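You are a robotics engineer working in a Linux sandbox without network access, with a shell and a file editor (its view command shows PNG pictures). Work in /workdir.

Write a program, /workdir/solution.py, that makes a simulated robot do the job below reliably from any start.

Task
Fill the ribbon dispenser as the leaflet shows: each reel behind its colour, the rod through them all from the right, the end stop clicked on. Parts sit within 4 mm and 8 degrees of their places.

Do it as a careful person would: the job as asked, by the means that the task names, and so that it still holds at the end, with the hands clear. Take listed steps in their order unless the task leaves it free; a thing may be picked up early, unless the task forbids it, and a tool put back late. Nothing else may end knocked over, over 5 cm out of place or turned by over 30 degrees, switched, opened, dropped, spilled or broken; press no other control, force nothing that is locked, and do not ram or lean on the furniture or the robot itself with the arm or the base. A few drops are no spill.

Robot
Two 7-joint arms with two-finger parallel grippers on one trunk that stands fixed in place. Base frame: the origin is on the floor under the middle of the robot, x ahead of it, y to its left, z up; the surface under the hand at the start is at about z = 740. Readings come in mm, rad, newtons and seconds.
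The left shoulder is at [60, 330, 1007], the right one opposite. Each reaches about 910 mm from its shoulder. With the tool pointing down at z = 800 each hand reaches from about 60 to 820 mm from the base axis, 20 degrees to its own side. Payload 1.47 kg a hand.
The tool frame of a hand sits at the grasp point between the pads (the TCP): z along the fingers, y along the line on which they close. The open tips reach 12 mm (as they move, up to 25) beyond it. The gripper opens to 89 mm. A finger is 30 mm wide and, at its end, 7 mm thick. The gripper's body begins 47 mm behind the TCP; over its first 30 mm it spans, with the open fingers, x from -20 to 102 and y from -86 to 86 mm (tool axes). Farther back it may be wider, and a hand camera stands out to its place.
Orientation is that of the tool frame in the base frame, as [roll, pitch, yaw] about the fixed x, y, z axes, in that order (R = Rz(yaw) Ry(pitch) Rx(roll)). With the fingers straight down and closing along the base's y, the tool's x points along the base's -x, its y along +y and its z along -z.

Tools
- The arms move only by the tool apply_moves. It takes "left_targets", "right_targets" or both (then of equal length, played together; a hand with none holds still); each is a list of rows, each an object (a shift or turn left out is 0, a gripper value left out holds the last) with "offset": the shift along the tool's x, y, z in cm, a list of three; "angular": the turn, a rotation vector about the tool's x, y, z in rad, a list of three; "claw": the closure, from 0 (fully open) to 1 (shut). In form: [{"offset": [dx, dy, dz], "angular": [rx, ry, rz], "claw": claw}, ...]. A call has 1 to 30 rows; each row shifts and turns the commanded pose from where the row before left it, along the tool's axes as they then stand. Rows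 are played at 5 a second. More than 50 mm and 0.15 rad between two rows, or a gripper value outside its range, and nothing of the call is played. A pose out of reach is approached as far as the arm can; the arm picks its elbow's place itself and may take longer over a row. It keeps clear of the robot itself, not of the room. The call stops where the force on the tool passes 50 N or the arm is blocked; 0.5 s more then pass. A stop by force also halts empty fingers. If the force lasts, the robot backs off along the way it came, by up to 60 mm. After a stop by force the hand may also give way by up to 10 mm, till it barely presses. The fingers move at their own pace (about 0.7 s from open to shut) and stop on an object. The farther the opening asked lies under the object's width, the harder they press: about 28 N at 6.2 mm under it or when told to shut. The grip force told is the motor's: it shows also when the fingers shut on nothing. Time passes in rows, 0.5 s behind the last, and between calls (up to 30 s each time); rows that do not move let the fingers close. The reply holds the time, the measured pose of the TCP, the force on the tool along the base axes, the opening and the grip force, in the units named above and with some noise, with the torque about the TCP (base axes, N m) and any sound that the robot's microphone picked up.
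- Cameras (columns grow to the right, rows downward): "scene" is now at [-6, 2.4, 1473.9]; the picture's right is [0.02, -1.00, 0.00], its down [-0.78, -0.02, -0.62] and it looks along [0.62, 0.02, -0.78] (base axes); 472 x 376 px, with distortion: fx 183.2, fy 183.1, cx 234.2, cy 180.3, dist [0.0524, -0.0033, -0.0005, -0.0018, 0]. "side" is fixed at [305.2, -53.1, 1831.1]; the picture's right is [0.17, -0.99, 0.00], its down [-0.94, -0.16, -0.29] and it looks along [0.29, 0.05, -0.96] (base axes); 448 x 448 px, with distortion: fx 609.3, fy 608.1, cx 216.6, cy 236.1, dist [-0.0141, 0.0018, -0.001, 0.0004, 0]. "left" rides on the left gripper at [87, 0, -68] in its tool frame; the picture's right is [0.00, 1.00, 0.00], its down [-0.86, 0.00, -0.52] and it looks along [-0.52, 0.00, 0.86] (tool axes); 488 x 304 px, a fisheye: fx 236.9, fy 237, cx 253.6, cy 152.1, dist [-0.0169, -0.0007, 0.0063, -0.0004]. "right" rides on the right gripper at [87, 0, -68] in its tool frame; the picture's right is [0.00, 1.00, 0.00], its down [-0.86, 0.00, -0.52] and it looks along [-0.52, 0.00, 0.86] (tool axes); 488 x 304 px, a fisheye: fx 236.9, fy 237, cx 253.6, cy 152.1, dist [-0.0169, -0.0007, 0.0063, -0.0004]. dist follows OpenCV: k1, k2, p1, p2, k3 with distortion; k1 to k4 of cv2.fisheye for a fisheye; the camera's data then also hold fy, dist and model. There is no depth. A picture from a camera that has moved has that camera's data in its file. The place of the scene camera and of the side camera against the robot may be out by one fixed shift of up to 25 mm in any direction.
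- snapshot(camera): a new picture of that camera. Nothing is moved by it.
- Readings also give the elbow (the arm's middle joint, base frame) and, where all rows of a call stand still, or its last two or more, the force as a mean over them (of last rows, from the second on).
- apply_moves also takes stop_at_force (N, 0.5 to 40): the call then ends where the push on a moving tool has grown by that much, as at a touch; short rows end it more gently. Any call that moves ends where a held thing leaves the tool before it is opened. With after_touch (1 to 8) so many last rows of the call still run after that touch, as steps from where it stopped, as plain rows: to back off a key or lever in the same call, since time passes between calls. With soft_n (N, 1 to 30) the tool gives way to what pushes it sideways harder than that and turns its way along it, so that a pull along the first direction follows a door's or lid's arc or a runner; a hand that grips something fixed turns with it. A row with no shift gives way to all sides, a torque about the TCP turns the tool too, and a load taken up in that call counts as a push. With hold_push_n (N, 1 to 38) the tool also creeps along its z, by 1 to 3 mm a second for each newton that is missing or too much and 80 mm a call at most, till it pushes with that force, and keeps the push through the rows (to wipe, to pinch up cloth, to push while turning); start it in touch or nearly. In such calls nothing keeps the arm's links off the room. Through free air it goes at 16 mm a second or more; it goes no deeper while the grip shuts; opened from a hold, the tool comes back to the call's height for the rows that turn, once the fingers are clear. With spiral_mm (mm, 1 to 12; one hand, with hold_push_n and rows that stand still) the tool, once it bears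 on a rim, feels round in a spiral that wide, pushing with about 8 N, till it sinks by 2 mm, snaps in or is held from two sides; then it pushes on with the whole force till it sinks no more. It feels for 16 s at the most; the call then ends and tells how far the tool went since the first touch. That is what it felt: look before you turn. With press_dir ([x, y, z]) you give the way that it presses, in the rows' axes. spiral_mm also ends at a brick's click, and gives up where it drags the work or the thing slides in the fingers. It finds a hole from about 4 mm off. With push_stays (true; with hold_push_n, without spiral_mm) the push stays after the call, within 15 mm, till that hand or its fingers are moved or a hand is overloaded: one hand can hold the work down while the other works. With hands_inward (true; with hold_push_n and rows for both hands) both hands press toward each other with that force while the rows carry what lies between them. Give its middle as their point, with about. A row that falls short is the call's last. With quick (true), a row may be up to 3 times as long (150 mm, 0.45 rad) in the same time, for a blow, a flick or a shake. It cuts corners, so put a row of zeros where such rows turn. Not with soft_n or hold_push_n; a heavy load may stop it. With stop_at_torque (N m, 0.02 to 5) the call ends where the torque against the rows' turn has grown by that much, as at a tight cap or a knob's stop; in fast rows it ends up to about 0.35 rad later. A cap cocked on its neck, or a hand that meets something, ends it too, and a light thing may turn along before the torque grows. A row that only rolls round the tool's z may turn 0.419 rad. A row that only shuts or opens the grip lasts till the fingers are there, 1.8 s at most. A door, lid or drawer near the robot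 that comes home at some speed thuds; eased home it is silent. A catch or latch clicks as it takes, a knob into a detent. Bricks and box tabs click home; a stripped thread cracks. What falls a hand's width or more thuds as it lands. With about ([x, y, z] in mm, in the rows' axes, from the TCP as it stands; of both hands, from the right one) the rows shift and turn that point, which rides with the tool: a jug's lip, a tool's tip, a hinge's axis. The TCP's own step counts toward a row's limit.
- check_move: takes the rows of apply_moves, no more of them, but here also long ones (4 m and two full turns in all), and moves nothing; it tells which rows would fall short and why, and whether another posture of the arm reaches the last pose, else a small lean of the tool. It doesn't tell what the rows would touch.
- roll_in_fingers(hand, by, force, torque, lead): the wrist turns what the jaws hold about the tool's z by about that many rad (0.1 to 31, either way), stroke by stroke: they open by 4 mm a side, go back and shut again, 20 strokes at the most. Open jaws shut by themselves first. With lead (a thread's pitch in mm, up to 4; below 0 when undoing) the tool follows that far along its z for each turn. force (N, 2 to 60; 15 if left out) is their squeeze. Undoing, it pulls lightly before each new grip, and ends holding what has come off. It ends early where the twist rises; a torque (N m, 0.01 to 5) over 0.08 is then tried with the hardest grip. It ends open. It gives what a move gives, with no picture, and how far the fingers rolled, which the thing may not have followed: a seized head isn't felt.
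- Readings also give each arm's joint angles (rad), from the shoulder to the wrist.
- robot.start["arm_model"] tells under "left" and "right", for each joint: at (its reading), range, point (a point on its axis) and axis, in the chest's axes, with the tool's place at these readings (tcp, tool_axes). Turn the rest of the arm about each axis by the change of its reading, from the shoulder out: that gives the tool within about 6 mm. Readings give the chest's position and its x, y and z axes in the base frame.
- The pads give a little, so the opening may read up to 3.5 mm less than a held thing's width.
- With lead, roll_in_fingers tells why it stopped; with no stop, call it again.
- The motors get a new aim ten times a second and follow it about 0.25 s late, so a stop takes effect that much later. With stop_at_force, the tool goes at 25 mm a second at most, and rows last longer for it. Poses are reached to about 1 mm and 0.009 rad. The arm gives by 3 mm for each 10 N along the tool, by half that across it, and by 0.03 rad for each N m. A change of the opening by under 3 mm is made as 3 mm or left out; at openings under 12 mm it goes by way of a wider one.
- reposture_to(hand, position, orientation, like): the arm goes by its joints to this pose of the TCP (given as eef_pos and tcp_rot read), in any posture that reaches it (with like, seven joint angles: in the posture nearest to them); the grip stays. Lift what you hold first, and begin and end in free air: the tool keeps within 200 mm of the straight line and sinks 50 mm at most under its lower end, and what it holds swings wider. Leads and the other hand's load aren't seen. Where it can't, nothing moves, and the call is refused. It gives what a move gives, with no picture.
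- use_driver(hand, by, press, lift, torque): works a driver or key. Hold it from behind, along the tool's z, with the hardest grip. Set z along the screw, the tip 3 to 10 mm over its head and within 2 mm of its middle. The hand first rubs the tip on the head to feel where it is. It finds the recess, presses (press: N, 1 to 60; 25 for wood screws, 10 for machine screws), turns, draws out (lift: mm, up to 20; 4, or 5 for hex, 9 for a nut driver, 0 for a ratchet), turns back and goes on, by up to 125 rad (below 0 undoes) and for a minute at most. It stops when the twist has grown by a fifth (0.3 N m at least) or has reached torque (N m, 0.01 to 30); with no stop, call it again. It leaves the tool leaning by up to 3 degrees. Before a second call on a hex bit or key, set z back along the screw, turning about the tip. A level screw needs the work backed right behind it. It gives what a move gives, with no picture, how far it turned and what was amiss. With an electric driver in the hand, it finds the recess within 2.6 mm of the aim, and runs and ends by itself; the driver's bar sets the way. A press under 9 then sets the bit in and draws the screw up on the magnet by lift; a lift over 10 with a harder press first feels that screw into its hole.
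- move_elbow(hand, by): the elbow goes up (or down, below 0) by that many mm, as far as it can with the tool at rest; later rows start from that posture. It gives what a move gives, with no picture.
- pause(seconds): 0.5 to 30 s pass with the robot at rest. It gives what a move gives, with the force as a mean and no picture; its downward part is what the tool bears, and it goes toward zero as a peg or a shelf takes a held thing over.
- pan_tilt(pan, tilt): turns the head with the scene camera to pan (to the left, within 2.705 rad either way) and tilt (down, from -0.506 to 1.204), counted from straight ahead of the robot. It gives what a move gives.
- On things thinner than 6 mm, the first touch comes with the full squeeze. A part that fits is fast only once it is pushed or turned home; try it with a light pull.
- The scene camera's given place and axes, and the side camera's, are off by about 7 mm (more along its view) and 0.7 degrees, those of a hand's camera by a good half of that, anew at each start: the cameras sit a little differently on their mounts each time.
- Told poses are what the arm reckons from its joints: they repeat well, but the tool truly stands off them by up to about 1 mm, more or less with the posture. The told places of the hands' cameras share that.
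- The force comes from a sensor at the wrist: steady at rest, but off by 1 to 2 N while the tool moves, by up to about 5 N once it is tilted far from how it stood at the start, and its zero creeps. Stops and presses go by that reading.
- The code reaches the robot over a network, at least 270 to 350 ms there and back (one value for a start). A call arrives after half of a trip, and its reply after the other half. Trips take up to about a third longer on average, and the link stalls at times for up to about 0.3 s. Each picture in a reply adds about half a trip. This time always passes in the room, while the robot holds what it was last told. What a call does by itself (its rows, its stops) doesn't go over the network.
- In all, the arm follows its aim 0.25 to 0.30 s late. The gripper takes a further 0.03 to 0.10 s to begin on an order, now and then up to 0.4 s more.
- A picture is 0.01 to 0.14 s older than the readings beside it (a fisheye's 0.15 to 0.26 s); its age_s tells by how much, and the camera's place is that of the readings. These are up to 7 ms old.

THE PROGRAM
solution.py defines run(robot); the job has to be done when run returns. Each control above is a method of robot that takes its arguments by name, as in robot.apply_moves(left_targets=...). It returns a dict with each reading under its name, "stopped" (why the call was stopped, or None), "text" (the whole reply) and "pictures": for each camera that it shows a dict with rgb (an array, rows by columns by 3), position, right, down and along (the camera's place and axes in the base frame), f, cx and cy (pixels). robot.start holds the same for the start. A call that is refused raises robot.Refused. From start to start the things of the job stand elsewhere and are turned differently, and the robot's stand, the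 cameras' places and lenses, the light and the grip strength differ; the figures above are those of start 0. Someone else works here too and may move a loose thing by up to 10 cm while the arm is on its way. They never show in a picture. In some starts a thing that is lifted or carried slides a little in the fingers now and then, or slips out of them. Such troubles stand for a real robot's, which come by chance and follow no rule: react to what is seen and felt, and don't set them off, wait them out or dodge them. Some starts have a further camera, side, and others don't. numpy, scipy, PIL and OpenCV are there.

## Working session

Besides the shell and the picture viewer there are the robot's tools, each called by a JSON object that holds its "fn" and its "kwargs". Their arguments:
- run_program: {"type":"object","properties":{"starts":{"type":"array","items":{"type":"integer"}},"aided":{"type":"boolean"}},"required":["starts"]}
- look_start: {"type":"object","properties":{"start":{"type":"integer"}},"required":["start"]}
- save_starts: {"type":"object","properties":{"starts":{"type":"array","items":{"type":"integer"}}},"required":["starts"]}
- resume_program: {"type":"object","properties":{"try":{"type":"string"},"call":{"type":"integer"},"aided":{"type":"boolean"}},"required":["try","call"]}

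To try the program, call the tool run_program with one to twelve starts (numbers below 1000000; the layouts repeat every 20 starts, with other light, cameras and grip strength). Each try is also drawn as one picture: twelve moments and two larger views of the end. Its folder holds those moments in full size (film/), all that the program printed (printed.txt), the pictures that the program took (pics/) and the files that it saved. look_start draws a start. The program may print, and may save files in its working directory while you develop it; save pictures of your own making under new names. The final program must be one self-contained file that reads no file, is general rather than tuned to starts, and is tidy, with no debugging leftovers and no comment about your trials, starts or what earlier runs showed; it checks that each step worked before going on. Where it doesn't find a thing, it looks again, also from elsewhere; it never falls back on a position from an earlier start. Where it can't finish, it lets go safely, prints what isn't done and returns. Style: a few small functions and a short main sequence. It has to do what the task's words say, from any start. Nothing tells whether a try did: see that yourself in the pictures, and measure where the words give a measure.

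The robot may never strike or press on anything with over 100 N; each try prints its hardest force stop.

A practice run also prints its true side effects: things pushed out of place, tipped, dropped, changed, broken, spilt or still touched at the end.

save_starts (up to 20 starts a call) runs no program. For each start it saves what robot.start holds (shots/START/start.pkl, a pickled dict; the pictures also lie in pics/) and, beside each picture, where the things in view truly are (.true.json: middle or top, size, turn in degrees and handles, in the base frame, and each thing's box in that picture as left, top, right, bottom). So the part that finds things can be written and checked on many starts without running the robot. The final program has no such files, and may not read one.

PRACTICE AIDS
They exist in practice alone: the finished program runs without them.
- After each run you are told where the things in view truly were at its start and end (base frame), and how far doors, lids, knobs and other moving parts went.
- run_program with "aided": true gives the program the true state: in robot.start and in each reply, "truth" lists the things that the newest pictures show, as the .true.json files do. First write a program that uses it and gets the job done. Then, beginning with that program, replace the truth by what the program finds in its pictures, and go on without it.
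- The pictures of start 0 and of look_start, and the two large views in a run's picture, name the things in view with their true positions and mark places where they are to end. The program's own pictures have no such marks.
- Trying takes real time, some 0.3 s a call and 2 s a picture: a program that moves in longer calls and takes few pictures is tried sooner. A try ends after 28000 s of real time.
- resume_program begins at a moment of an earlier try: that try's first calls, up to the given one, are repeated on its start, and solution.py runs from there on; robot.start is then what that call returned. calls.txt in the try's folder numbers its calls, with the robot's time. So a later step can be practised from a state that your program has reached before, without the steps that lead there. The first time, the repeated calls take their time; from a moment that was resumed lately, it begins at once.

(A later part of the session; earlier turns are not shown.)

View /workdir/v/a.png

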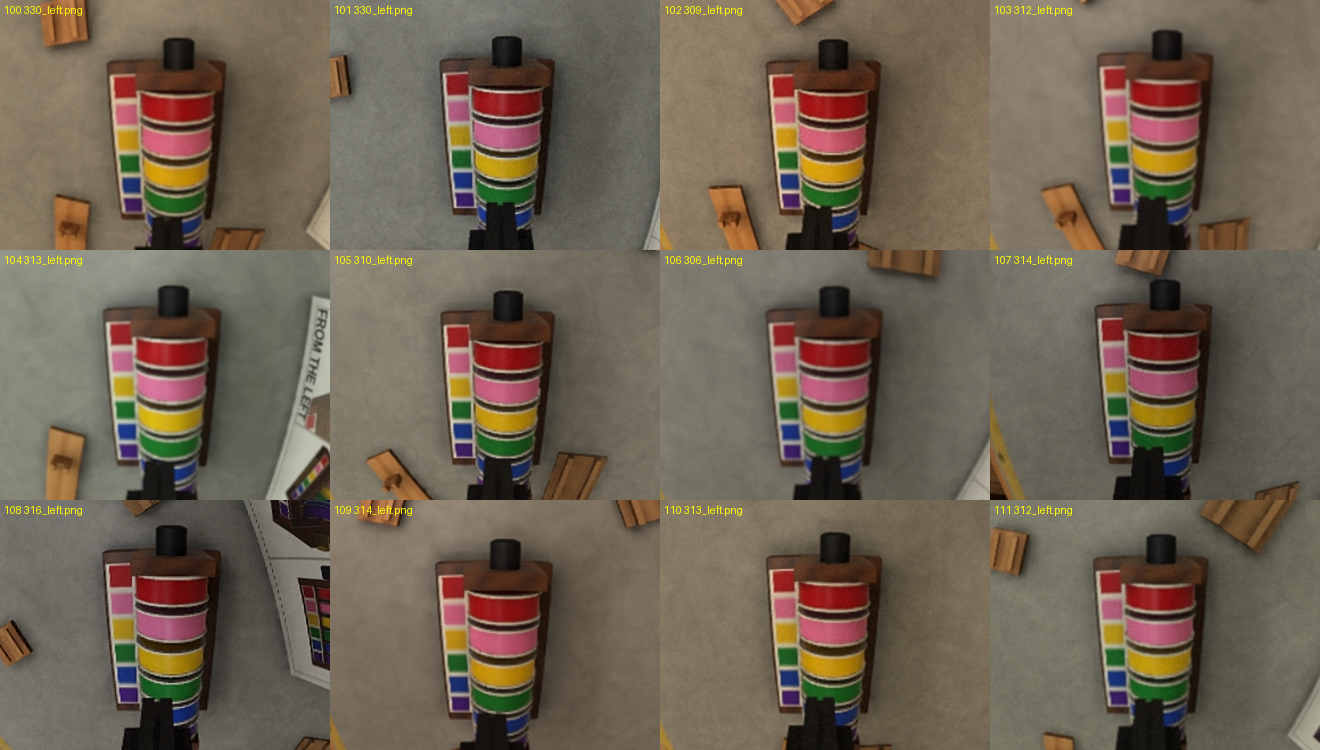

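{"fn": "run_program", "kwargs": {"starts": [112,113,114,115,116,117,118,119,120,121,122,123]}}

```text
start 112: the program ran to its end; ended at 529 s after 274 calls; force stops 0; side effects: none; picture: runs/024_start112/film.png
truly, at the start (base frame, mm): ribbon dispenser middle [569.0, 55.0, 780.0], turned 9.0 degrees; pink satin reel middle [685.0, 390.0, 775.0], turned 79.0 degrees; yellow satin reel middle [674.0, 336.0, 775.0], turned 79.0 degrees; red satin reel middle [664.0, 282.0, 775.0], turned 79.0 degrees; purple satin reel middle [723.0, -100.0, 775.0], turned 61.0 degrees; green satin reel middle [697.0, -148.0, 775.0], turned 62.0 degrees; blue satin reel middle [671.0, -196.0, 775.0], turned 62.0 degrees; dispenser rod middle [467.0, -225.0, 768.0], turned -29.0 degrees; end stop middle [566.0, 287.0, 759.0], turned 153.0 degrees; cap rest middle [567.0, 287.0, 746.0], turned -116.0 degrees; reel holder middle [674.0, 336.0, 746.0], turned -101.0 degrees; notions box middle [380.0, -622.0, 800.0], turned -180.0 degrees; paper bag pack middle [645.0, 660.0, 755.0], turned -88.0 degrees; tissue paper pack middle [645.0, -560.0, 752.0], turned -93.0 degrees
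truly, at the end (base frame, mm): ribbon dispenser middle [508.0, 15.0, 780.0], turned -90.0 degrees; pink satin reel middle [515.0, 56.0, 798.0], turned 0.0 degrees; yellow satin reel middle [515.0, 30.0, 798.0], turned 0.0 degrees; red satin reel middle [515.0, 82.0, 798.0], turned 0.0 degrees; purple satin reel middle [516.0, -49.0, 798.0], turned -180.0 degrees; green satin reel middle [516.0, 4.0, 798.0], turned -180.0 degrees; blue satin reel middle [516.0, -23.0, 798.0], turned -180.0 degrees; dispenser rod middle [516.0, 10.0, 799.0], turned 1.0 degrees; end stop middle [514.0, 115.0, 799.0], turned -179.0 degrees; cap rest middle [567.0, 287.0, 746.0], turned -116.0 degrees; rod rest middle [470.0, -219.0, 755.0], turned -119.0 degrees; reel holder middle [676.0, 336.0, 746.0], turned -101.0 degrees; tissue paper pack middle [645.0, -560.0, 752.0], turned -93.0 degrees; notions box middle [380.0, -622.0, 800.0], turned -180.0 degrees; reel holder middle [698.0, -149.0, 746.0], turned -119.0 degrees; paper bag pack middle [645.0, 660.0, 755.0], turned -88.0 degrees
The dispenser is filled.

start 113: the program ran to its end; ended at 527 s after 275 calls; force stops 0; side effects: none; picture: runs/024_start113/film.png
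truly, at the start (base frame, mm): ribbon dispenser middle [609.0, 43.0, 780.0], turned -33.0 degrees; pink satin reel middle [644.0, 340.0, 775.0], turned 73.0 degrees; yellow satin reel middle [628.0, 287.0, 775.0], turned 73.0 degrees; red satin reel middle [612.0, 235.0, 775.0], turned 74.0 degrees; purple satin reel middle [645.0, -239.0, 775.0], turned 87.0 degrees; green satin reel middle [642.0, -294.0, 775.0], turned 87.0 degrees; blue satin reel middle [640.0, -349.0, 775.0], turned 87.0 degrees; dispenser rod middle [534.0, -223.0, 768.0], turned 3.0 degrees; end stop middle [435.0, 79.0, 759.0], turned -141.0 degrees; notions box middle [380.0, -672.0, 800.0], turned 180.0 degrees; cap rest middle [435.0, 79.0, 746.0], turned -51.0 degrees; reel holder middle [628.0, 287.0, 746.0], turned -107.0 degrees; tissue paper pack middle [645.0, -610.0, 752.0], turned -93.0 degrees
truly, at the end (base frame, mm): ribbon dispenser middle [581.0, 14.0, 780.0], turned -90.0 degrees; pink satin reel middle [588.0, 53.0, 798.0], turned -180.0 degrees; yellow satin reel middle [588.0, 26.0, 798.0], turned 0.0 degrees; red satin reel middle [588.0, 79.0, 798.0], turned 0.0 degrees; purple satin reel middle [589.0, -50.0, 798.0], turned 0.0 degrees; green satin reel middle [588.0, 2.0, 798.0], turned 0.0 degrees; blue satin reel middle [588.0, -25.0, 798.0], turned 0.0 degrees; dispenser rod middle [588.0, 8.0, 799.0], turned 1.0 degrees; end stop middle [587.0, 113.0, 799.0], turned -179.0 degrees; rod rest middle [534.0, -217.0, 755.0], turned -87.0 degrees; reel holder middle [630.0, 287.0, 746.0], turned -107.0 degrees; reel holder middle [646.0, -294.0, 746.0], turned -93.0 degrees; cap rest middle [435.0, 79.0, 746.0], turned -51.0 degrees; paper bag pack middle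 [645.0, 610.0, 755.0], turned -88.0 degrees; tissue paper pack middle [645.0, -610.0, 752.0], turned -93.0 degrees; notions box middle [380.0, 672.0, 800.0], turned 0.0 degrees
The dispenser is filled.

start 114: the program ran to its end; ended at 551 s after 295 calls; force stops 0; side effects: none; picture: runs/024_start114/film.png
truly, at the start (base frame, mm): ribbon dispenser middle [551.0, 129.0, 780.0], turned 142.0 degrees; pink satin reel middle [627.0, 458.0, 775.0], turned 52.0 degrees; yellow satin reel middle [593.0, 415.0, 775.0], turned 52.0 degrees; red satin reel middle [559.0, 371.0, 775.0], turned 52.0 degrees; purple satin reel middle [556.0, -23.0, 775.0], turned 72.0 degrees; green satin reel middle [539.0, -75.0, 775.0], turned 72.0 degrees; blue satin reel middle [522.0, -127.0, 775.0], turned 72.0 degrees; dispenser rod middle [366.0, -97.0, 768.0], turned 14.0 degrees; end stop middle [422.0, 370.0, 759.0], turned -174.0 degrees; cap rest middle [423.0, 370.0, 746.0], turned -84.0 degrees; reel holder middle [539.0, -75.0, 746.0], turned -108.0 degrees; rod rest middle [363.0, -92.0, 755.0], turned -76.0 degrees; reel holder middle [593.0, 415.0, 746.0], turned -128.0 degrees; paper bag pack middle [595.0, 760.0, 755.0], turned -88.0 degrees; leaflet middle [840.0, 82.0, 873.0], turned -80.0 degrees
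truly, at the end (base frame, mm): ribbon dispenser middle [448.0, 99.0, 780.0], turned -90.0 degrees; pink satin reel middle [456.0, 140.0, 798.0], turned 180.0 degrees; yellow satin reel middle [456.0, 112.0, 798.0], turned 0.0 degrees; red satin reel middle [456.0, 166.0, 798.0], turned 180.0 degrees; purple satin reel middle [455.0, 35.0, 798.0], turned 180.0 degrees; green satin reel middle [456.0, 87.0, 798.0], turned 180.0 degrees; blue satin reel middle [456.0, 61.0, 798.0], turned 180.0 degrees; dispenser rod middle [455.0, 93.0, 799.0], turned 0.0 degrees; end stop middle [456.0, 199.0, 799.0], turned 180.0 degrees; cap rest middle [423.0, 370.0, 746.0], turned -84.0 degrees; reel holder middle [595.0, 413.0, 746.0], turned -128.0 degrees; tissue paper pack middle [595.0, -460.0, 752.0], turned -93.0 degrees; notions box middle [330.0, -522.0, 800.0], turned 180.0 degrees; reel holder middle [539.0, -75.0, 746.0], turned -108.0 degrees; rod rest middle [363.0, -92.0, 755.0], turned -76.0 degrees
The dispenser is filled.

start 115: the program ran to its end; ended at 602 s after 307 calls; force stops 0; side effects: none; picture: runs/024_start115/film.png
truly, at the start (base frame, mm): ribbon dispenser middle [666.0, 118.0, 780.0], turned 41.0 degrees; pink satin reel middle [712.0, 435.0, 775.0], turned 64.0 degrees; yellow satin reel middle [687.0, 385.0, 775.0], turned 64.0 degrees; red satin reel middle [663.0, 336.0, 775.0], turned 64.0 degrees; purple satin reel middle [707.0, -64.0, 775.0], turned 101.0 degrees; green satin reel middle [718.0, -118.0, 775.0], turned 101.0 degrees; blue satin reel middle [728.0, -172.0, 775.0], turned 101.0 degrees; dispenser rod middle [626.0, -176.0, 768.0], turned -2.0 degrees; end stop middle [527.0, 267.0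, 759.0], turned -165.0 degrees; notions box middle [430.0, -572.0, 800.0], turned 180.0 degrees; cap rest middle [528.0, 267.0, 746.0], turned -74.0 degrees; tissue paper pack middle [695.0, -510.0, 752.0], turned -93.0 degrees; reel holder middle [687.0, 385.0, 746.0], turned -116.0 degrees
truly, at the end (base frame, mm): ribbon dispenser middle [510.0, 21.0, 780.0], turned -90.0 degrees; pink satin reel middle [517.0, 60.0, 798.0], turned 180.0 degrees; yellow satin reel middle [517.0, 33.0, 798.0], turned 180.0 degrees; red satin reel middle [517.0, 85.0, 798.0], turned 0.0 degrees; purple satin reel middle [517.0, -44.0, 798.0], turned 180.0 degrees; green satin reel middle [517.0, 9.0, 798.0], turned 180.0 degrees; blue satin reel middle [517.0, -18.0, 798.0], turned 180.0 degrees; dispenser rod middle [517.0, 15.0, 799.0], turned 0.0 degrees; end stop middle [517.0, 121.0, 799.0], turned 180.0 degrees; cap rest middle [528.0, 267.0, 746.0], turned -74.0 degrees; notions box middle [430.0, -572.0, 800.0], turned 180.0 degrees; reel holder middle [691.0, 384.0, 746.0], turned -116.0 degrees; rod rest middle [626.0, -170.0, 755.0], turned -92.0 degrees; tissue paper pack middle [695.0, -510.0, 752.0], turned -93.0 degrees; reel holder middle [718.0, -118.0, 746.0], turned -79.0 degrees
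The dispenser is filled.

start 116: the program ran to its end; ended at 585 s after 301 calls; force stops 0; side effects: none; picture: runs/024_start116/film.png
truly, at the start (base frame, mm): ribbon dispenser middle [546.0, -88.0, 780.0], turned 155.0 degrees; pink satin reel middle [614.0, 239.0, 775.0], turned 90.0 degrees; yellow satin reel middle [615.0, 184.0, 775.0], turned 91.0 degrees; red satin reel middle [615.0, 129.0, 775.0], turned 91.0 degrees; purple satin reel middle [773.0, -271.0, 775.0], turned 57.0 degrees; green satin reel middle [743.0, -317.0, 775.0], turned 57.0 degrees; blue satin reel middle [712.0, -363.0, 775.0], turned 57.0 degrees; dispenser rod middle [463.0, -319.0, 768.0], turned 33.0 degrees; end stop middle [449.0, 140.0, 759.0], turned -167.0 degrees; cap rest middle [449.0, 140.0, 746.0], turned -77.0 degrees; reel holder middle [615.0, 184.0, 746.0], turned -89.0 degrees; rod rest middle [460.0, -315.0, 755.0], turned -57.0 degrees
truly, at the end (base frame, mm): ribbon dispenser middle [509.0, -7.0, 780.0], turned -90.0 degrees; pink satin reel middle [517.0, 31.0, 798.0], turned 180.0 degrees; yellow satin reel middle [517.0, 6.0, 798.0], turned 180.0 degrees; red satin reel middle [517.0, 58.0, 798.0], turned 180.0 degrees; purple satin reel middle [516.0, -71.0, 798.0], turned 180.0 degrees; green satin reel middle [517.0, -19.0, 798.0], turned 180.0 degrees; blue satin reel middle [516.0, -45.0, 798.0], turned 180.0 degrees; dispenser rod middle [516.0, -12.0, 799.0], turned 0.0 degrees; end stop middle [516.0, 93.0, 799.0], turned 180.0 degrees; rod rest middle [460.0, -315.0, 755.0], turned -56.0 degrees; reel holder middle [615.0, 184.0, 746.0], turned -89.0 degrees; cap rest middle [449.0, 140.0, 746.0], turned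 -77.0 degrees; reel holder middle [744.0, -318.0, 746.0], turned -124.0 degrees; paper bag pack middle [645.0, 560.0, 755.0], turned -88.0 degrees; notions box middle [380.0, 622.0, 800.0], turned 0.0 degrees; tissue paper pack middle [645.0, -660.0, 752.0], turned -93.0 degrees
Trouble: the dispenser did not arrive.
The dispenser is filled.

start 117: the program ran to its end; ended at 598 s after 301 calls; force stops 0; side effects: none; picture: runs/024_start117/film.png
truly, at the start (base frame, mm): ribbon dispenser middle [580.0, 100.0, 780.0], turned 123.0 degrees; pink satin reel middle [664.0, 454.0, 775.0], turned 70.0 degrees; yellow satin reel middle [645.0, 402.0, 775.0], turned 70.0 degrees; red satin reel middle [626.0, 350.0, 775.0], turned 70.0 degrees; purple satin reel middle [698.0, -64.0, 775.0], turned 106.0 degrees; green satin reel middle [713.0, -117.0, 775.0], turned 106.0 degrees; blue satin reel middle [729.0, -170.0, 775.0], turned 106.0 degrees; dispenser rod middle [514.0, -160.0, 768.0], turned 11.0 degrees; end stop middle [442.0, 290.0, 759.0], turned -168.0 degrees; notions box middle [380.0, -572.0, 800.0], turned 180.0 degrees; cap rest middle [443.0, 290.0, 746.0], turned -78.0 degrees; tissue paper pack middle [645.0, -510.0, 752.0], turned -93.0 degrees
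truly, at the end (base frame, mm): ribbon dispenser middle [521.0, 83.0, 780.0], turned -90.0 degrees; pink satin reel middle [528.0, 122.0, 798.0], turned -180.0 degrees; yellow satin reel middle [528.0, 97.0, 798.0], turned -180.0 degrees; red satin reel middle [528.0, 147.0, 798.0], turned -180.0 degrees; purple satin reel middle [529.0, 18.0, 798.0], turned -180.0 degrees; green satin reel middle [528.0, 71.0, 798.0], turned -180.0 degrees; blue satin reel middle [528.0, 44.0, 798.0], turned -180.0 degrees; dispenser rod middle [528.0, 77.0, 799.0], turned 0.0 degrees; end stop middle [528.0, 182.0, 799.0], turned 180.0 degrees; cap rest middle [442.0, 290.0, 746.0], turned -78.0 degrees; reel holder middle [644.0, 402.0, 746.0], turned -110.0 degrees; rod rest middle [512.0, -154.0, 755.0], turned -80.0 degrees; notions box middle [380.0, -572.0, 800.0], turned 180.0 degrees; tissue paper pack middle [645.0, -510.0, 752.0], turned -93.0 degrees; reel holder middle [713.0, -118.0, 746.0], turned -74.0 degrees
The dispenser is filled.

start 118: the program ran to its end; ended at 508 s after 268 calls; force stops 0; side effects: none; picture: runs/024_start118/film.png
truly, at the start (base frame, mm): ribbon dispenser middle [637.0, -5.0, 780.0], turned 131.0 degrees; pink satin reel middle [646.0, 320.0, 775.0], turned 113.0 degrees; yellow satin reel middle [668.0, 270.0, 775.0], turned 113.0 degrees; red satin reel middle [689.0, 219.0, 775.0], turned 113.0 degrees; purple satin reel middle [682.0, -176.0, 775.0], turned 109.0 degrees; green satin reel middle [700.0, -228.0, 775.0], turned 109.0 degrees; blue satin reel middle [719.0, -280.0, 775.0], turned 110.0 degrees; dispenser rod middle [461.0, -129.0, 768.0], turned -4.0 degrees; end stop middle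 [430.0, 87.0, 759.0], turned 164.0 degrees; rod rest middle [461.0, -124.0, 755.0], turned -93.0 degrees; cap rest middle [431.0, 87.0, 746.0], turned -105.0 degrees; reel holder middle [700.0, -228.0, 746.0], turned -71.0 degrees; reel holder middle [668.0, 270.0, 746.0], turned -67.0 degrees
truly, at the end (base frame, mm): ribbon dispenser middle [580.0, -15.0, 780.0], turned -90.0 degrees; pink satin reel middle [588.0, 26.0, 798.0], turned 0.0 degrees; yellow satin reel middle [588.0, 0.0, 798.0], turned 180.0 degrees; red satin reel middle [588.0, 51.0, 798.0], turned 180.0 degrees; purple satin reel middle [588.0, -79.0, 798.0], turned 180.0 degrees; green satin reel middle [588.0, -27.0, 798.0], turned 180.0 degrees; blue satin reel middle [588.0, -53.0, 798.0], turned 180.0 degrees; dispenser rod middle [588.0, -21.0, 799.0], turned 0.0 degrees; end stop middle [587.0, 85.0, 799.0], turned -180.0 degrees; reel holder middle [668.0, 270.0, 746.0], turned -67.0 degrees; rod rest middle [461.0, -124.0, 755.0], turned -93.0 degrees; reel holder middle [701.0, -228.0, 746.0], turned -71.0 degrees; cap rest middle [431.0, 87.0, 746.0], turned -105.0 degrees; paper bag pack middle [645.0, 610.0, 755.0], turned -88.0 degrees; tissue paper pack middle [645.0, -610.0, 752.0], turned -93.0 degrees; notions box middle [380.0, 672.0, 800.0], turned 0.0 degrees
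The dispenser is filled.

start 119: the program ran to its end; ended at 538 s after 276 calls; force stops 0; side effects: none; picture: runs/024_start119/film.png
truly, at the start (base frame, mm): ribbon dispenser middle [667.0, 0.0, 780.0], turned -118.0 degrees; pink satin reel middle [624.0, 324.0, 775.0], turned 99.0 degrees; yellow satin reel middle [633.0, 270.0, 775.0], turned 100.0 degrees; red satin reel middle [642.0, 215.0, 775.0], turned 100.0 degrees; purple satin reel middle [692.0, -200.0, 775.0], turned 81.0 degrees; green satin reel middle [683.0, -254.0, 775.0], turned 81.0 degrees; blue satin reel middle [674.0, -308.0, 775.0], turned 81.0 degrees; dispenser rod middle [572.0, -311.0, 768.0], turned -2.0 degrees; end stop middle [478.0, 128.0, 759.0], turned -155.0 degrees; cap rest middle [479.0, 129.0, 746.0], turned -65.0 degrees; rod rest middle [571.0, -305.0, 755.0], turned -92.0 degrees; reel holder middle [633.0, 270.0, 746.0], turned -80.0 degrees; reel holder middle [683.0, -254.0, 746.0], turned -99.0 degrees
truly, at the end (base frame, mm): ribbon dispenser middle [520.0, -23.0, 780.0], turned -91.0 degrees; pink satin reel middle [528.0, 16.0, 798.0], turned 0.0 degrees; yellow satin reel middle [528.0, -10.0, 798.0], turned 0.0 degrees; red satin reel middle [528.0, 42.0, 798.0], turned 0.0 degrees; purple satin reel middle [527.0, -89.0, 798.0], turned -180.0 degrees; green satin reel middle [527.0, -35.0, 798.0], turned 179.0 degrees; blue satin reel middle [527.0, -62.0, 798.0], turned 0.0 degrees; dispenser rod middle [528.0, -29.0, 799.0], turned 0.0 degrees; end stop middle [528.0, 77.0, 799.0], turned 180.0 degrees; rod rest middle [571.0, -305.0, 755.0], turned -92.0 degrees; reel holder middle [634.0, 270.0, 746.0], turned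 -80.0 degrees; reel holder middle [686.0, -255.0, 746.0], turned -99.0 degrees; cap rest middle [479.0, 129.0, 746.0], turned -65.0 degrees; paper bag pack middle [645.0, 610.0, 755.0], turned -88.0 degrees; tissue paper pack middle [645.0, -610.0, 752.0], turned -93.0 degrees; notions box middle [380.0, 672.0, 800.0], turned 0.0 degrees
The dispenser is filled.

start 120: the program ran to its end; ended at 585 s after 311 calls; force stops 0; side effects: none; picture: runs/024_start120/film.png
truly, at the start (base frame, mm): ribbon dispenser middle [623.0, 29.0, 780.0], turned -15.0 degrees; pink satin reel middle [655.0, 303.0, 775.0], turned 58.0 degrees; yellow satin reel middle [626.0, 256.0, 775.0], turned 58.0 degrees; red satin reel middle [597.0, 210.0, 775.0], turned 58.0 degrees; purple satin reel middle [651.0, -145.0, 775.0], turned 86.0 degrees; green satin reel middle [647.0, -199.0, 775.0], turned 86.0 degrees; blue satin reel middle [643.0, -254.0, 775.0], turned 86.0 degrees; dispenser rod middle [419.0, -177.0, 768.0], turned -14.0 degrees; end stop middle [464.0, 134.0, 759.0], turned -178.0 degrees; rod rest middle [419.0, -172.0, 755.0], turned -104.0 degrees; cap rest middle [465.0, 134.0, 746.0], turned -87.0 degrees; reel holder middle [647.0, -199.0, 746.0], turned -94.0 degrees
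truly, at the end (base frame, mm): ribbon dispenser middle [537.0, -48.0, 780.0], turned -93.0 degrees; pink satin reel middle [547.0, -10.0, 798.0], turned 177.0 degrees; yellow satin reel middle [546.0, -36.0, 798.0], turned 177.0 degrees; red satin reel middle [548.0, 16.0, 798.0], turned 177.0 degrees; purple satin reel middle [542.0, -112.0, 798.0], turned 177.0 degrees; green satin reel middle [544.0, -61.0, 798.0], turned 177.0 degrees; blue satin reel middle [543.0, -86.0, 798.0], turned 177.0 degrees; dispenser rod middle [544.0, -54.0, 799.0], turned -3.0 degrees; end stop middle [549.0, 51.0, 799.0], turned 177.0 degrees; reel holder middle [626.0, 256.0, 746.0], turned -122.0 degrees; rod rest middle [419.0, -172.0, 755.0], turned -104.0 degrees; reel holder middle [645.0, -199.0, 746.0], turned -94.0 degrees; cap rest middle [463.0, 134.0, 746.0], turned -87.0 degrees; tissue paper pack middle [595.0, -560.0, 752.0], turned -93.0 degrees; notions box middle [330.0, -622.0, 800.0], turned -180.0 degrees; paper bag pack middle [595.0, 660.0, 755.0], turned -88.0 degrees
Trouble: the left camera does not see the strip steadily.
The dispenser is filled.

start 121: the program ran to its end; ended at 778 s after 411 calls; force stops 0; side effects: none; picture: runs/024_start121/film.png
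truly, at the start (base frame, mm): ribbon dispenser middle [629.0, -1.0, 780.0], turned -33.0 degrees; pink satin reel middle [672.0, 296.0, 775.0], turned 54.0 degrees; yellow satin reel middle [640.0, 251.0, 775.0], turned 54.0 degrees; red satin reel middle [609.0, 207.0, 775.0], turned 55.0 degrees; purple satin reel middle [597.0, -179.0, 775.0], turned 126.0 degrees; green satin reel middle [629.0, -223.0, 775.0], turned 126.0 degrees; blue satin reel middle [661.0, -268.0, 775.0], turned 126.0 degrees; dispenser rod middle [477.0, -291.0, 768.0], turned -10.0 degrees; end stop middle [425.0, 84.0, 759.0], turned 179.0 degrees; cap rest middle [426.0, 84.0, 746.0], turned -90.0 degrees; rod rest middle [477.0, -285.0, 755.0], turned -100.0 degrees; reel holder middle [640.0, 251.0, 746.0], turned -126.0 degrees; reel holder middle [629.0, -223.0, 746.0], turned -54.0 degrees
truly, at the end (base frame, mm): ribbon dispenser middle [582.0, 0.0, 780.0], turned -90.0 degrees; pink satin reel middle [589.0, 38.0, 798.0], turned 0.0 degrees; yellow satin reel middle [589.0, 13.0, 798.0], turned 0.0 degrees; red satin reel middle [589.0, 65.0, 798.0], turned 0.0 degrees; purple satin reel middle [589.0, -64.0, 798.0], turned 0.0 degrees; green satin reel middle [589.0, -12.0, 798.0], turned 0.0 degrees; blue satin reel middle [589.0, -38.0, 798.0], turned 180.0 degrees; dispenser rod middle [590.0, -5.0, 799.0], turned 0.0 degrees; end stop middle [588.0, 107.0, 751.0], turned 106.0 degrees; rod rest middle [478.0, -285.0, 755.0], turned -100.0 degrees; reel holder middle [642.0, 250.0, 746.0], turned -126.0 degrees; reel holder middle [631.0, -222.0, 746.0], turned -54.0 degrees; cap rest middle [427.0, 84.0, 746.0], turned -91.0 degrees; tissue paper pack middle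 [645.0, -610.0, 752.0], turned -93.0 degrees; paper bag pack middle [645.0, 610.0, 755.0], turned -88.0 degrees; notions box middle [380.0, -672.0, 800.0], turned 180.0 degrees
Trouble: the fingers do not meet the end of the dispenser.
Trouble: the fingers do not meet the end of the dispenser.
Trouble: the end stop is not to be seen.
Trouble: the end stop is not to be seen.
Trouble: the end stop is not to be seen.
Not done: click the end stop on.

start 122: the program ran to its end; ended at 522 s after 269 calls; force stops 0; side effects: none; picture: runs/024_start122/film.png
truly, at the start (base frame, mm): ribbon dispenser middle [641.0, -78.0, 780.0], turned 175.0 degrees; pink satin reel middle [635.0, 295.0, 775.0], turned 119.0 degrees; yellow satin reel middle [662.0, 247.0, 775.0], turned 119.0 degrees; red satin reel middle [689.0, 199.0, 775.0], turned 119.0 degrees; purple satin reel middle [566.0, -228.0, 775.0], turned 60.0 degrees; green satin reel middle [539.0, -276.0, 775.0], turned 60.0 degrees; blue satin reel middle [512.0, -323.0, 775.0], turned 60.0 degrees; dispenser rod middle [409.0, -218.0, 768.0], turned 4.0 degrees; end stop middle [501.0, 106.0, 759.0], turned -146.0 degrees; notions box middle [380.0, 622.0, 800.0], turned 0.0 degrees; rod rest middle [408.0, -213.0, 755.0], turned -86.0 degrees; paper bag pack middle [645.0, 560.0, 755.0], turned -88.0 degrees; reel holder middle [539.0, -276.0, 746.0], turned -120.0 degrees
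truly, at the end (base frame, mm): ribbon dispenser middle [521.0, -44.0, 780.0], turned -90.0 degrees; pink satin reel middle [528.0, -4.0, 798.0], turned 0.0 degrees; yellow satin reel middle [528.0, -30.0, 798.0], turned 0.0 degrees; red satin reel middle [529.0, 22.0, 798.0], turned 0.0 degrees; purple satin reel middle [528.0, -109.0, 798.0], turned 0.0 degrees; green satin reel middle [528.0, -56.0, 798.0], turned 0.0 degrees; blue satin reel middle [528.0, -82.0, 798.0], turned 0.0 degrees; dispenser rod middle [528.0, -50.0, 799.0], turned 0.0 degrees; end stop middle [528.0, 55.0, 799.0], turned -180.0 degrees; reel holder middle [542.0, -277.0, 746.0], turned -120.0 degrees; rod rest middle [408.0, -213.0, 755.0], turned -86.0 degrees; reel holder middle [665.0, 248.0, 746.0], turned -61.0 degrees; cap rest middle [502.0, 106.0, 746.0], turned -55.0 degrees; paper bag pack middle [645.0, 560.0, 755.0], turned -88.0 degrees; notions box middle [380.0, 622.0, 800.0], turned 0.0 degrees; tissue paper pack middle [645.0, -660.0, 752.0], turned -93.0 degrees
The dispenser is filled.

start 123: the program ran to its end; ended at 509 s after 270 calls; force stops 0; side effects: none; picture: runs/024_start123/film.png
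truly, at the start (base frame, mm): ribbon dispenser middle [500.0, 55.0, 780.0], turned -169.0 degrees; pink satin reel middle [602.0, 319.0, 775.0], turned 110.0 degrees; yellow satin reel middle [621.0, 268.0, 775.0], turned 110.0 degrees; red satin reel middle [641.0, 216.0, 775.0], turned 111.0 degrees; purple satin reel middle [630.0, -125.0, 775.0], turned 98.0 degrees; green satin reel middle [638.0, -179.0, 775.0], turned 98.0 degrees; blue satin reel middle [647.0, -234.0, 775.0], turned 98.0 degrees; dispenser rod middle [441.0, -150.0, 768.0], turned 14.0 degrees; end stop middle [475.0, 195.0, 759.0], turned -149.0 degrees; rod rest middle [439.0, -145.0, 755.0], turned -76.0 degrees; reel holder middle [638.0, -179.0, 746.0], turned -82.0 degrees; cap rest middle [476.0, 195.0, 746.0], turned -58.0 degrees
truly, at the end (base frame, mm): ribbon dispenser middle [533.0, 27.0, 780.0], turned -90.0 degrees; pink satin reel middle [540.0, 68.0, 798.0], turned 0.0 degrees; yellow satin reel middle [540.0, 42.0, 798.0], turned 0.0 degrees; red satin reel middle [540.0, 94.0, 798.0], turned 0.0 degrees; purple satin reel middle [540.0, -38.0, 798.0], turned 180.0 degrees; green satin reel middle [540.0, 15.0, 798.0], turned 180.0 degrees; blue satin reel middle [540.0, -11.0, 798.0], turned 180.0 degrees; dispenser rod middle [540.0, 22.0, 799.0], turned 0.0 degrees; end stop middle [540.0, 127.0, 799.0], turned -180.0 degrees; reel holder middle [621.0, 268.0, 746.0], turned -69.0 degrees; cap rest middle [475.0, 194.0, 746.0], turned -58.0 degrees; rod rest middle [439.0, -145.0, 755.0], turned -76.0 degrees; reel holder middle [637.0, -179.0, 746.0], turned -82.0 degrees; paper bag pack middle [645.0, 610.0, 755.0], turned -88.0 degrees; tissue paper pack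 middle [645.0, -610.0, 752.0], turned -93.0 degrees; notions box middle [380.0, 672.0, 800.0], turned 0.0 degrees
The dispenser is filled.
```

```bash
cd /workdir; d=runs/024_start121; grep -n "" $d/calls.txt | sed -n '222,290p' | cut -d: -f2 | awk '{printf "%s@%s:%s  ", $1,$2,substr($4,1,4)} END{print ""}'; ls $d/pics | grep png | awk -F_ '$1>255' | tr '\n' ' '; cat $d/pics/$(ls $d/pics | grep json | tail -1) | head -c 600
```

```text
222@432.4:appl  223@434.6:appl  224@437.3:appl  225@438.8:appl  226@440.7:appl  227@441.0:snap  228@444.1:appl  229@444.4:snap  230@446.4:appl  231@447.9:appl  232@449.4:appl  233@449.8:snap  234@451.5:appl  235@454.3:appl  236@454.7:snap  237@455.2:snap  238@457.0:appl  239@459.4:appl  240@461.9:appl  241@462.2:snap  242@465.3:appl  243@468.0:appl  244@472.5:appl  245@474.0:appl  246@475.6:appl  247@475.9:snap  248@478.6:appl  249@479.0:snap  250@481.0:appl  251@482.5:appl  252@482.8:snap  253@484.6:appl  254@485.0:snap  255@487.8:appl  256@489.2:appl  257@491.2:appl  258@493.6:appl  259@496.2:appl  260@502.0:appl  261@505.1:appl  262@506.8:appl  263@510.0:appl  264@511.7:appl  265@515.2:appl  266@515.6:snap  267@518.8:appl  268@521.5:appl  269@526.0:appl  270@528.6:appl  271@531.2:appl  272@536.8:appl  273@539.9:appl  274@541.6:appl  275@544.7:appl  276@546.5:appl  277@550.0:appl  278@550.4:snap  279@553.8:appl  280@555.3:appl  281@555.7:snap  282@558.2:appl  283@558.6:snap  284@561.1:appl  285@561.4:snap  286@564.9:appl  287@566.4:appl  288@566.8:snap  289@569.3:appl  290@569.6:snap  
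266_left.png 268_left.png 272_left.png 275_left.png 276_left.png 281_left.png 287_left.png 289_left.png 293_left.png 295_left.png 308_left.png 321_left.png 324_left.png 326_left.png 328_left.png 332_right.png 334_right.png 336_right.png 339_left.png 341_left.png 343_left.png 346_right.png 348_right.png 350_right.png 354_left.png 356_left.png 358_left.png 361_right.png 363_right.png 365_right.png 368_left.png 372_left.png 374_left.png 376_left.png 379_right.png 381_right.png 383_right.png 386_left.png 388_left.png 391_left.png 394_right.png 396_right.png 398_right.png 401_left.png 403_left.png 405_left.png 408_right.png 410_right.png 412_right.png 416_left.png 419_left.png 421_left.png 423_left.png 426_right.png 428_right.png 430_right.png 433_left.png 436_left.png 438_left.png 441_right.png 443_right.png 445_right.png 448_left.png 450_left.png 452_left.png 455_right.png 457_right.png 460_right.png {"position": [560.1, -84.5, 1079.5], "right": [-1.0, -0.0013, -0.0012], "down": [-0.0016, 0.9602, 0.2792], "along": [0.0008, 0.2792, -0.9602], "f": 236.9, "cx": 253.6, "cy": 152.1, "fy": 237.0, "dist": [-0.0169, -0.0007, 0.0063, -0.0004], "model": "fisheye", "age_s": 0.205}
```

```bash
cd /workdir; ls runs/024_start121 runs/024_start121/pics | tail -80; sed -n 235,300p runs/024_start121/calls.txt; cat runs/024_start121/printed.txt
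```

```text
363_right.json
363_right.png
365_right.json
365_right.png
368_left.json
368_left.png
372_left.json
372_left.png
374_left.json
374_left.png
376_left.json
376_left.png
379_right.json
379_right.png
381_right.json
381_right.png
383_right.json
383_right.png
386_left.json
386_left.png
388_left.json
388_left.png
391_left.json
391_left.png
394_right.json
394_right.png
396_right.json
396_right.png
398_right.json
398_right.png
401_left.json
401_left.png
403_left.json
403_left.png
405_left.json
405_left.png
408_right.json
408_right.png
410_right.json
410_right.png
412_right.json
412_right.png
416_left.json
416_left.png
419_left.json
419_left.png
421_left.json
421_left.png
423_left.json
423_left.png
426_right.json
426_right.png
428_right.json
428_right.png
430_right.json
430_right.png
433_left.json
433_left.png
436_left.json
436_left.png
438_left.json
438_left.png
441_right.json
441_right.png
443_right.json
443_right.png
445_right.json
445_right.png
448_left.json
448_left.png
450_left.json
450_left.png
452_left.json
452_left.png
455_right.json
455_right.png
457_right.json
457_right.png
460_right.json
460_right.png
235 454.3 s apply_moves
236 454.7 s snapshot
237 455.2 s snapshot
238 457.0 s apply_moves
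239 459.4 s apply_moves
240 461.9 s apply_moves
241 462.2 s snapshot
242 465.3 s apply_moves
243 468.0 s apply_moves
244 472.5 s apply_moves
245 474.0 s apply_moves
246 475.6 s apply_moves
247 475.9 s snapshot
248 478.6 s apply_moves
249 479.0 s snapshot
250 481.0 s apply_moves
251 482.5 s apply_moves
252 482.8 s snapshot
253 484.6 s apply_moves
254 485.0 s snapshot
255 487.8 s apply_moves
256 489.2 s apply_moves
257 491.2 s apply_moves
258 493.6 s apply_moves
259 496.2 s apply_moves
260 502.0 s apply_moves
261 505.1 s apply_moves
262 506.8 s apply_moves
263 510.0 s apply_moves
264 511.7 s apply_moves
265 515.2 s apply_moves
266 515.6 s snapshot
267 518.8 s apply_moves
268 521.5 s apply_moves
269 526.0 s apply_moves
270 528.6 s apply_moves
271 531.2 s apply_moves
272 536.8 s apply_moves
273 539.9 s apply_moves
274 541.6 s apply_moves
275 544.7 s apply_moves
276 546.5 s apply_moves
277 550.0 s apply_moves
278 550.4 s snapshot
279 553.8 s apply_moves
280 555.3 s apply_moves
281 555.7 s snapshot
282 558.2 s apply_moves
283 558.6 s snapshot
284 561.1 s apply_moves
285 561.4 s snapshot
286 564.9 s apply_moves
287 566.4 s apply_moves
288 566.8 s snapshot
289 569.3 s apply_moves
290 569.6 s snapshot
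291 572.2 s apply_moves
292 572.5 s snapshot
293 576.0 s apply_moves
294 578.8 s apply_moves
295 579.2 s snapshot
296 581.7 s apply_moves
297 582.1 s snapshot
298 584.6 s apply_moves
299 585.0 s snapshot
300 588.4 s apply_moves
Trouble: the fingers do not meet the end of the dispenser.
Trouble: the fingers do not meet the end of the dispenser.
Trouble: the end stop is not to be seen.
Trouble: the end stop is not to be seen.
Trouble: the end stop is not to be seen.
Not done: click the end stop on.
```

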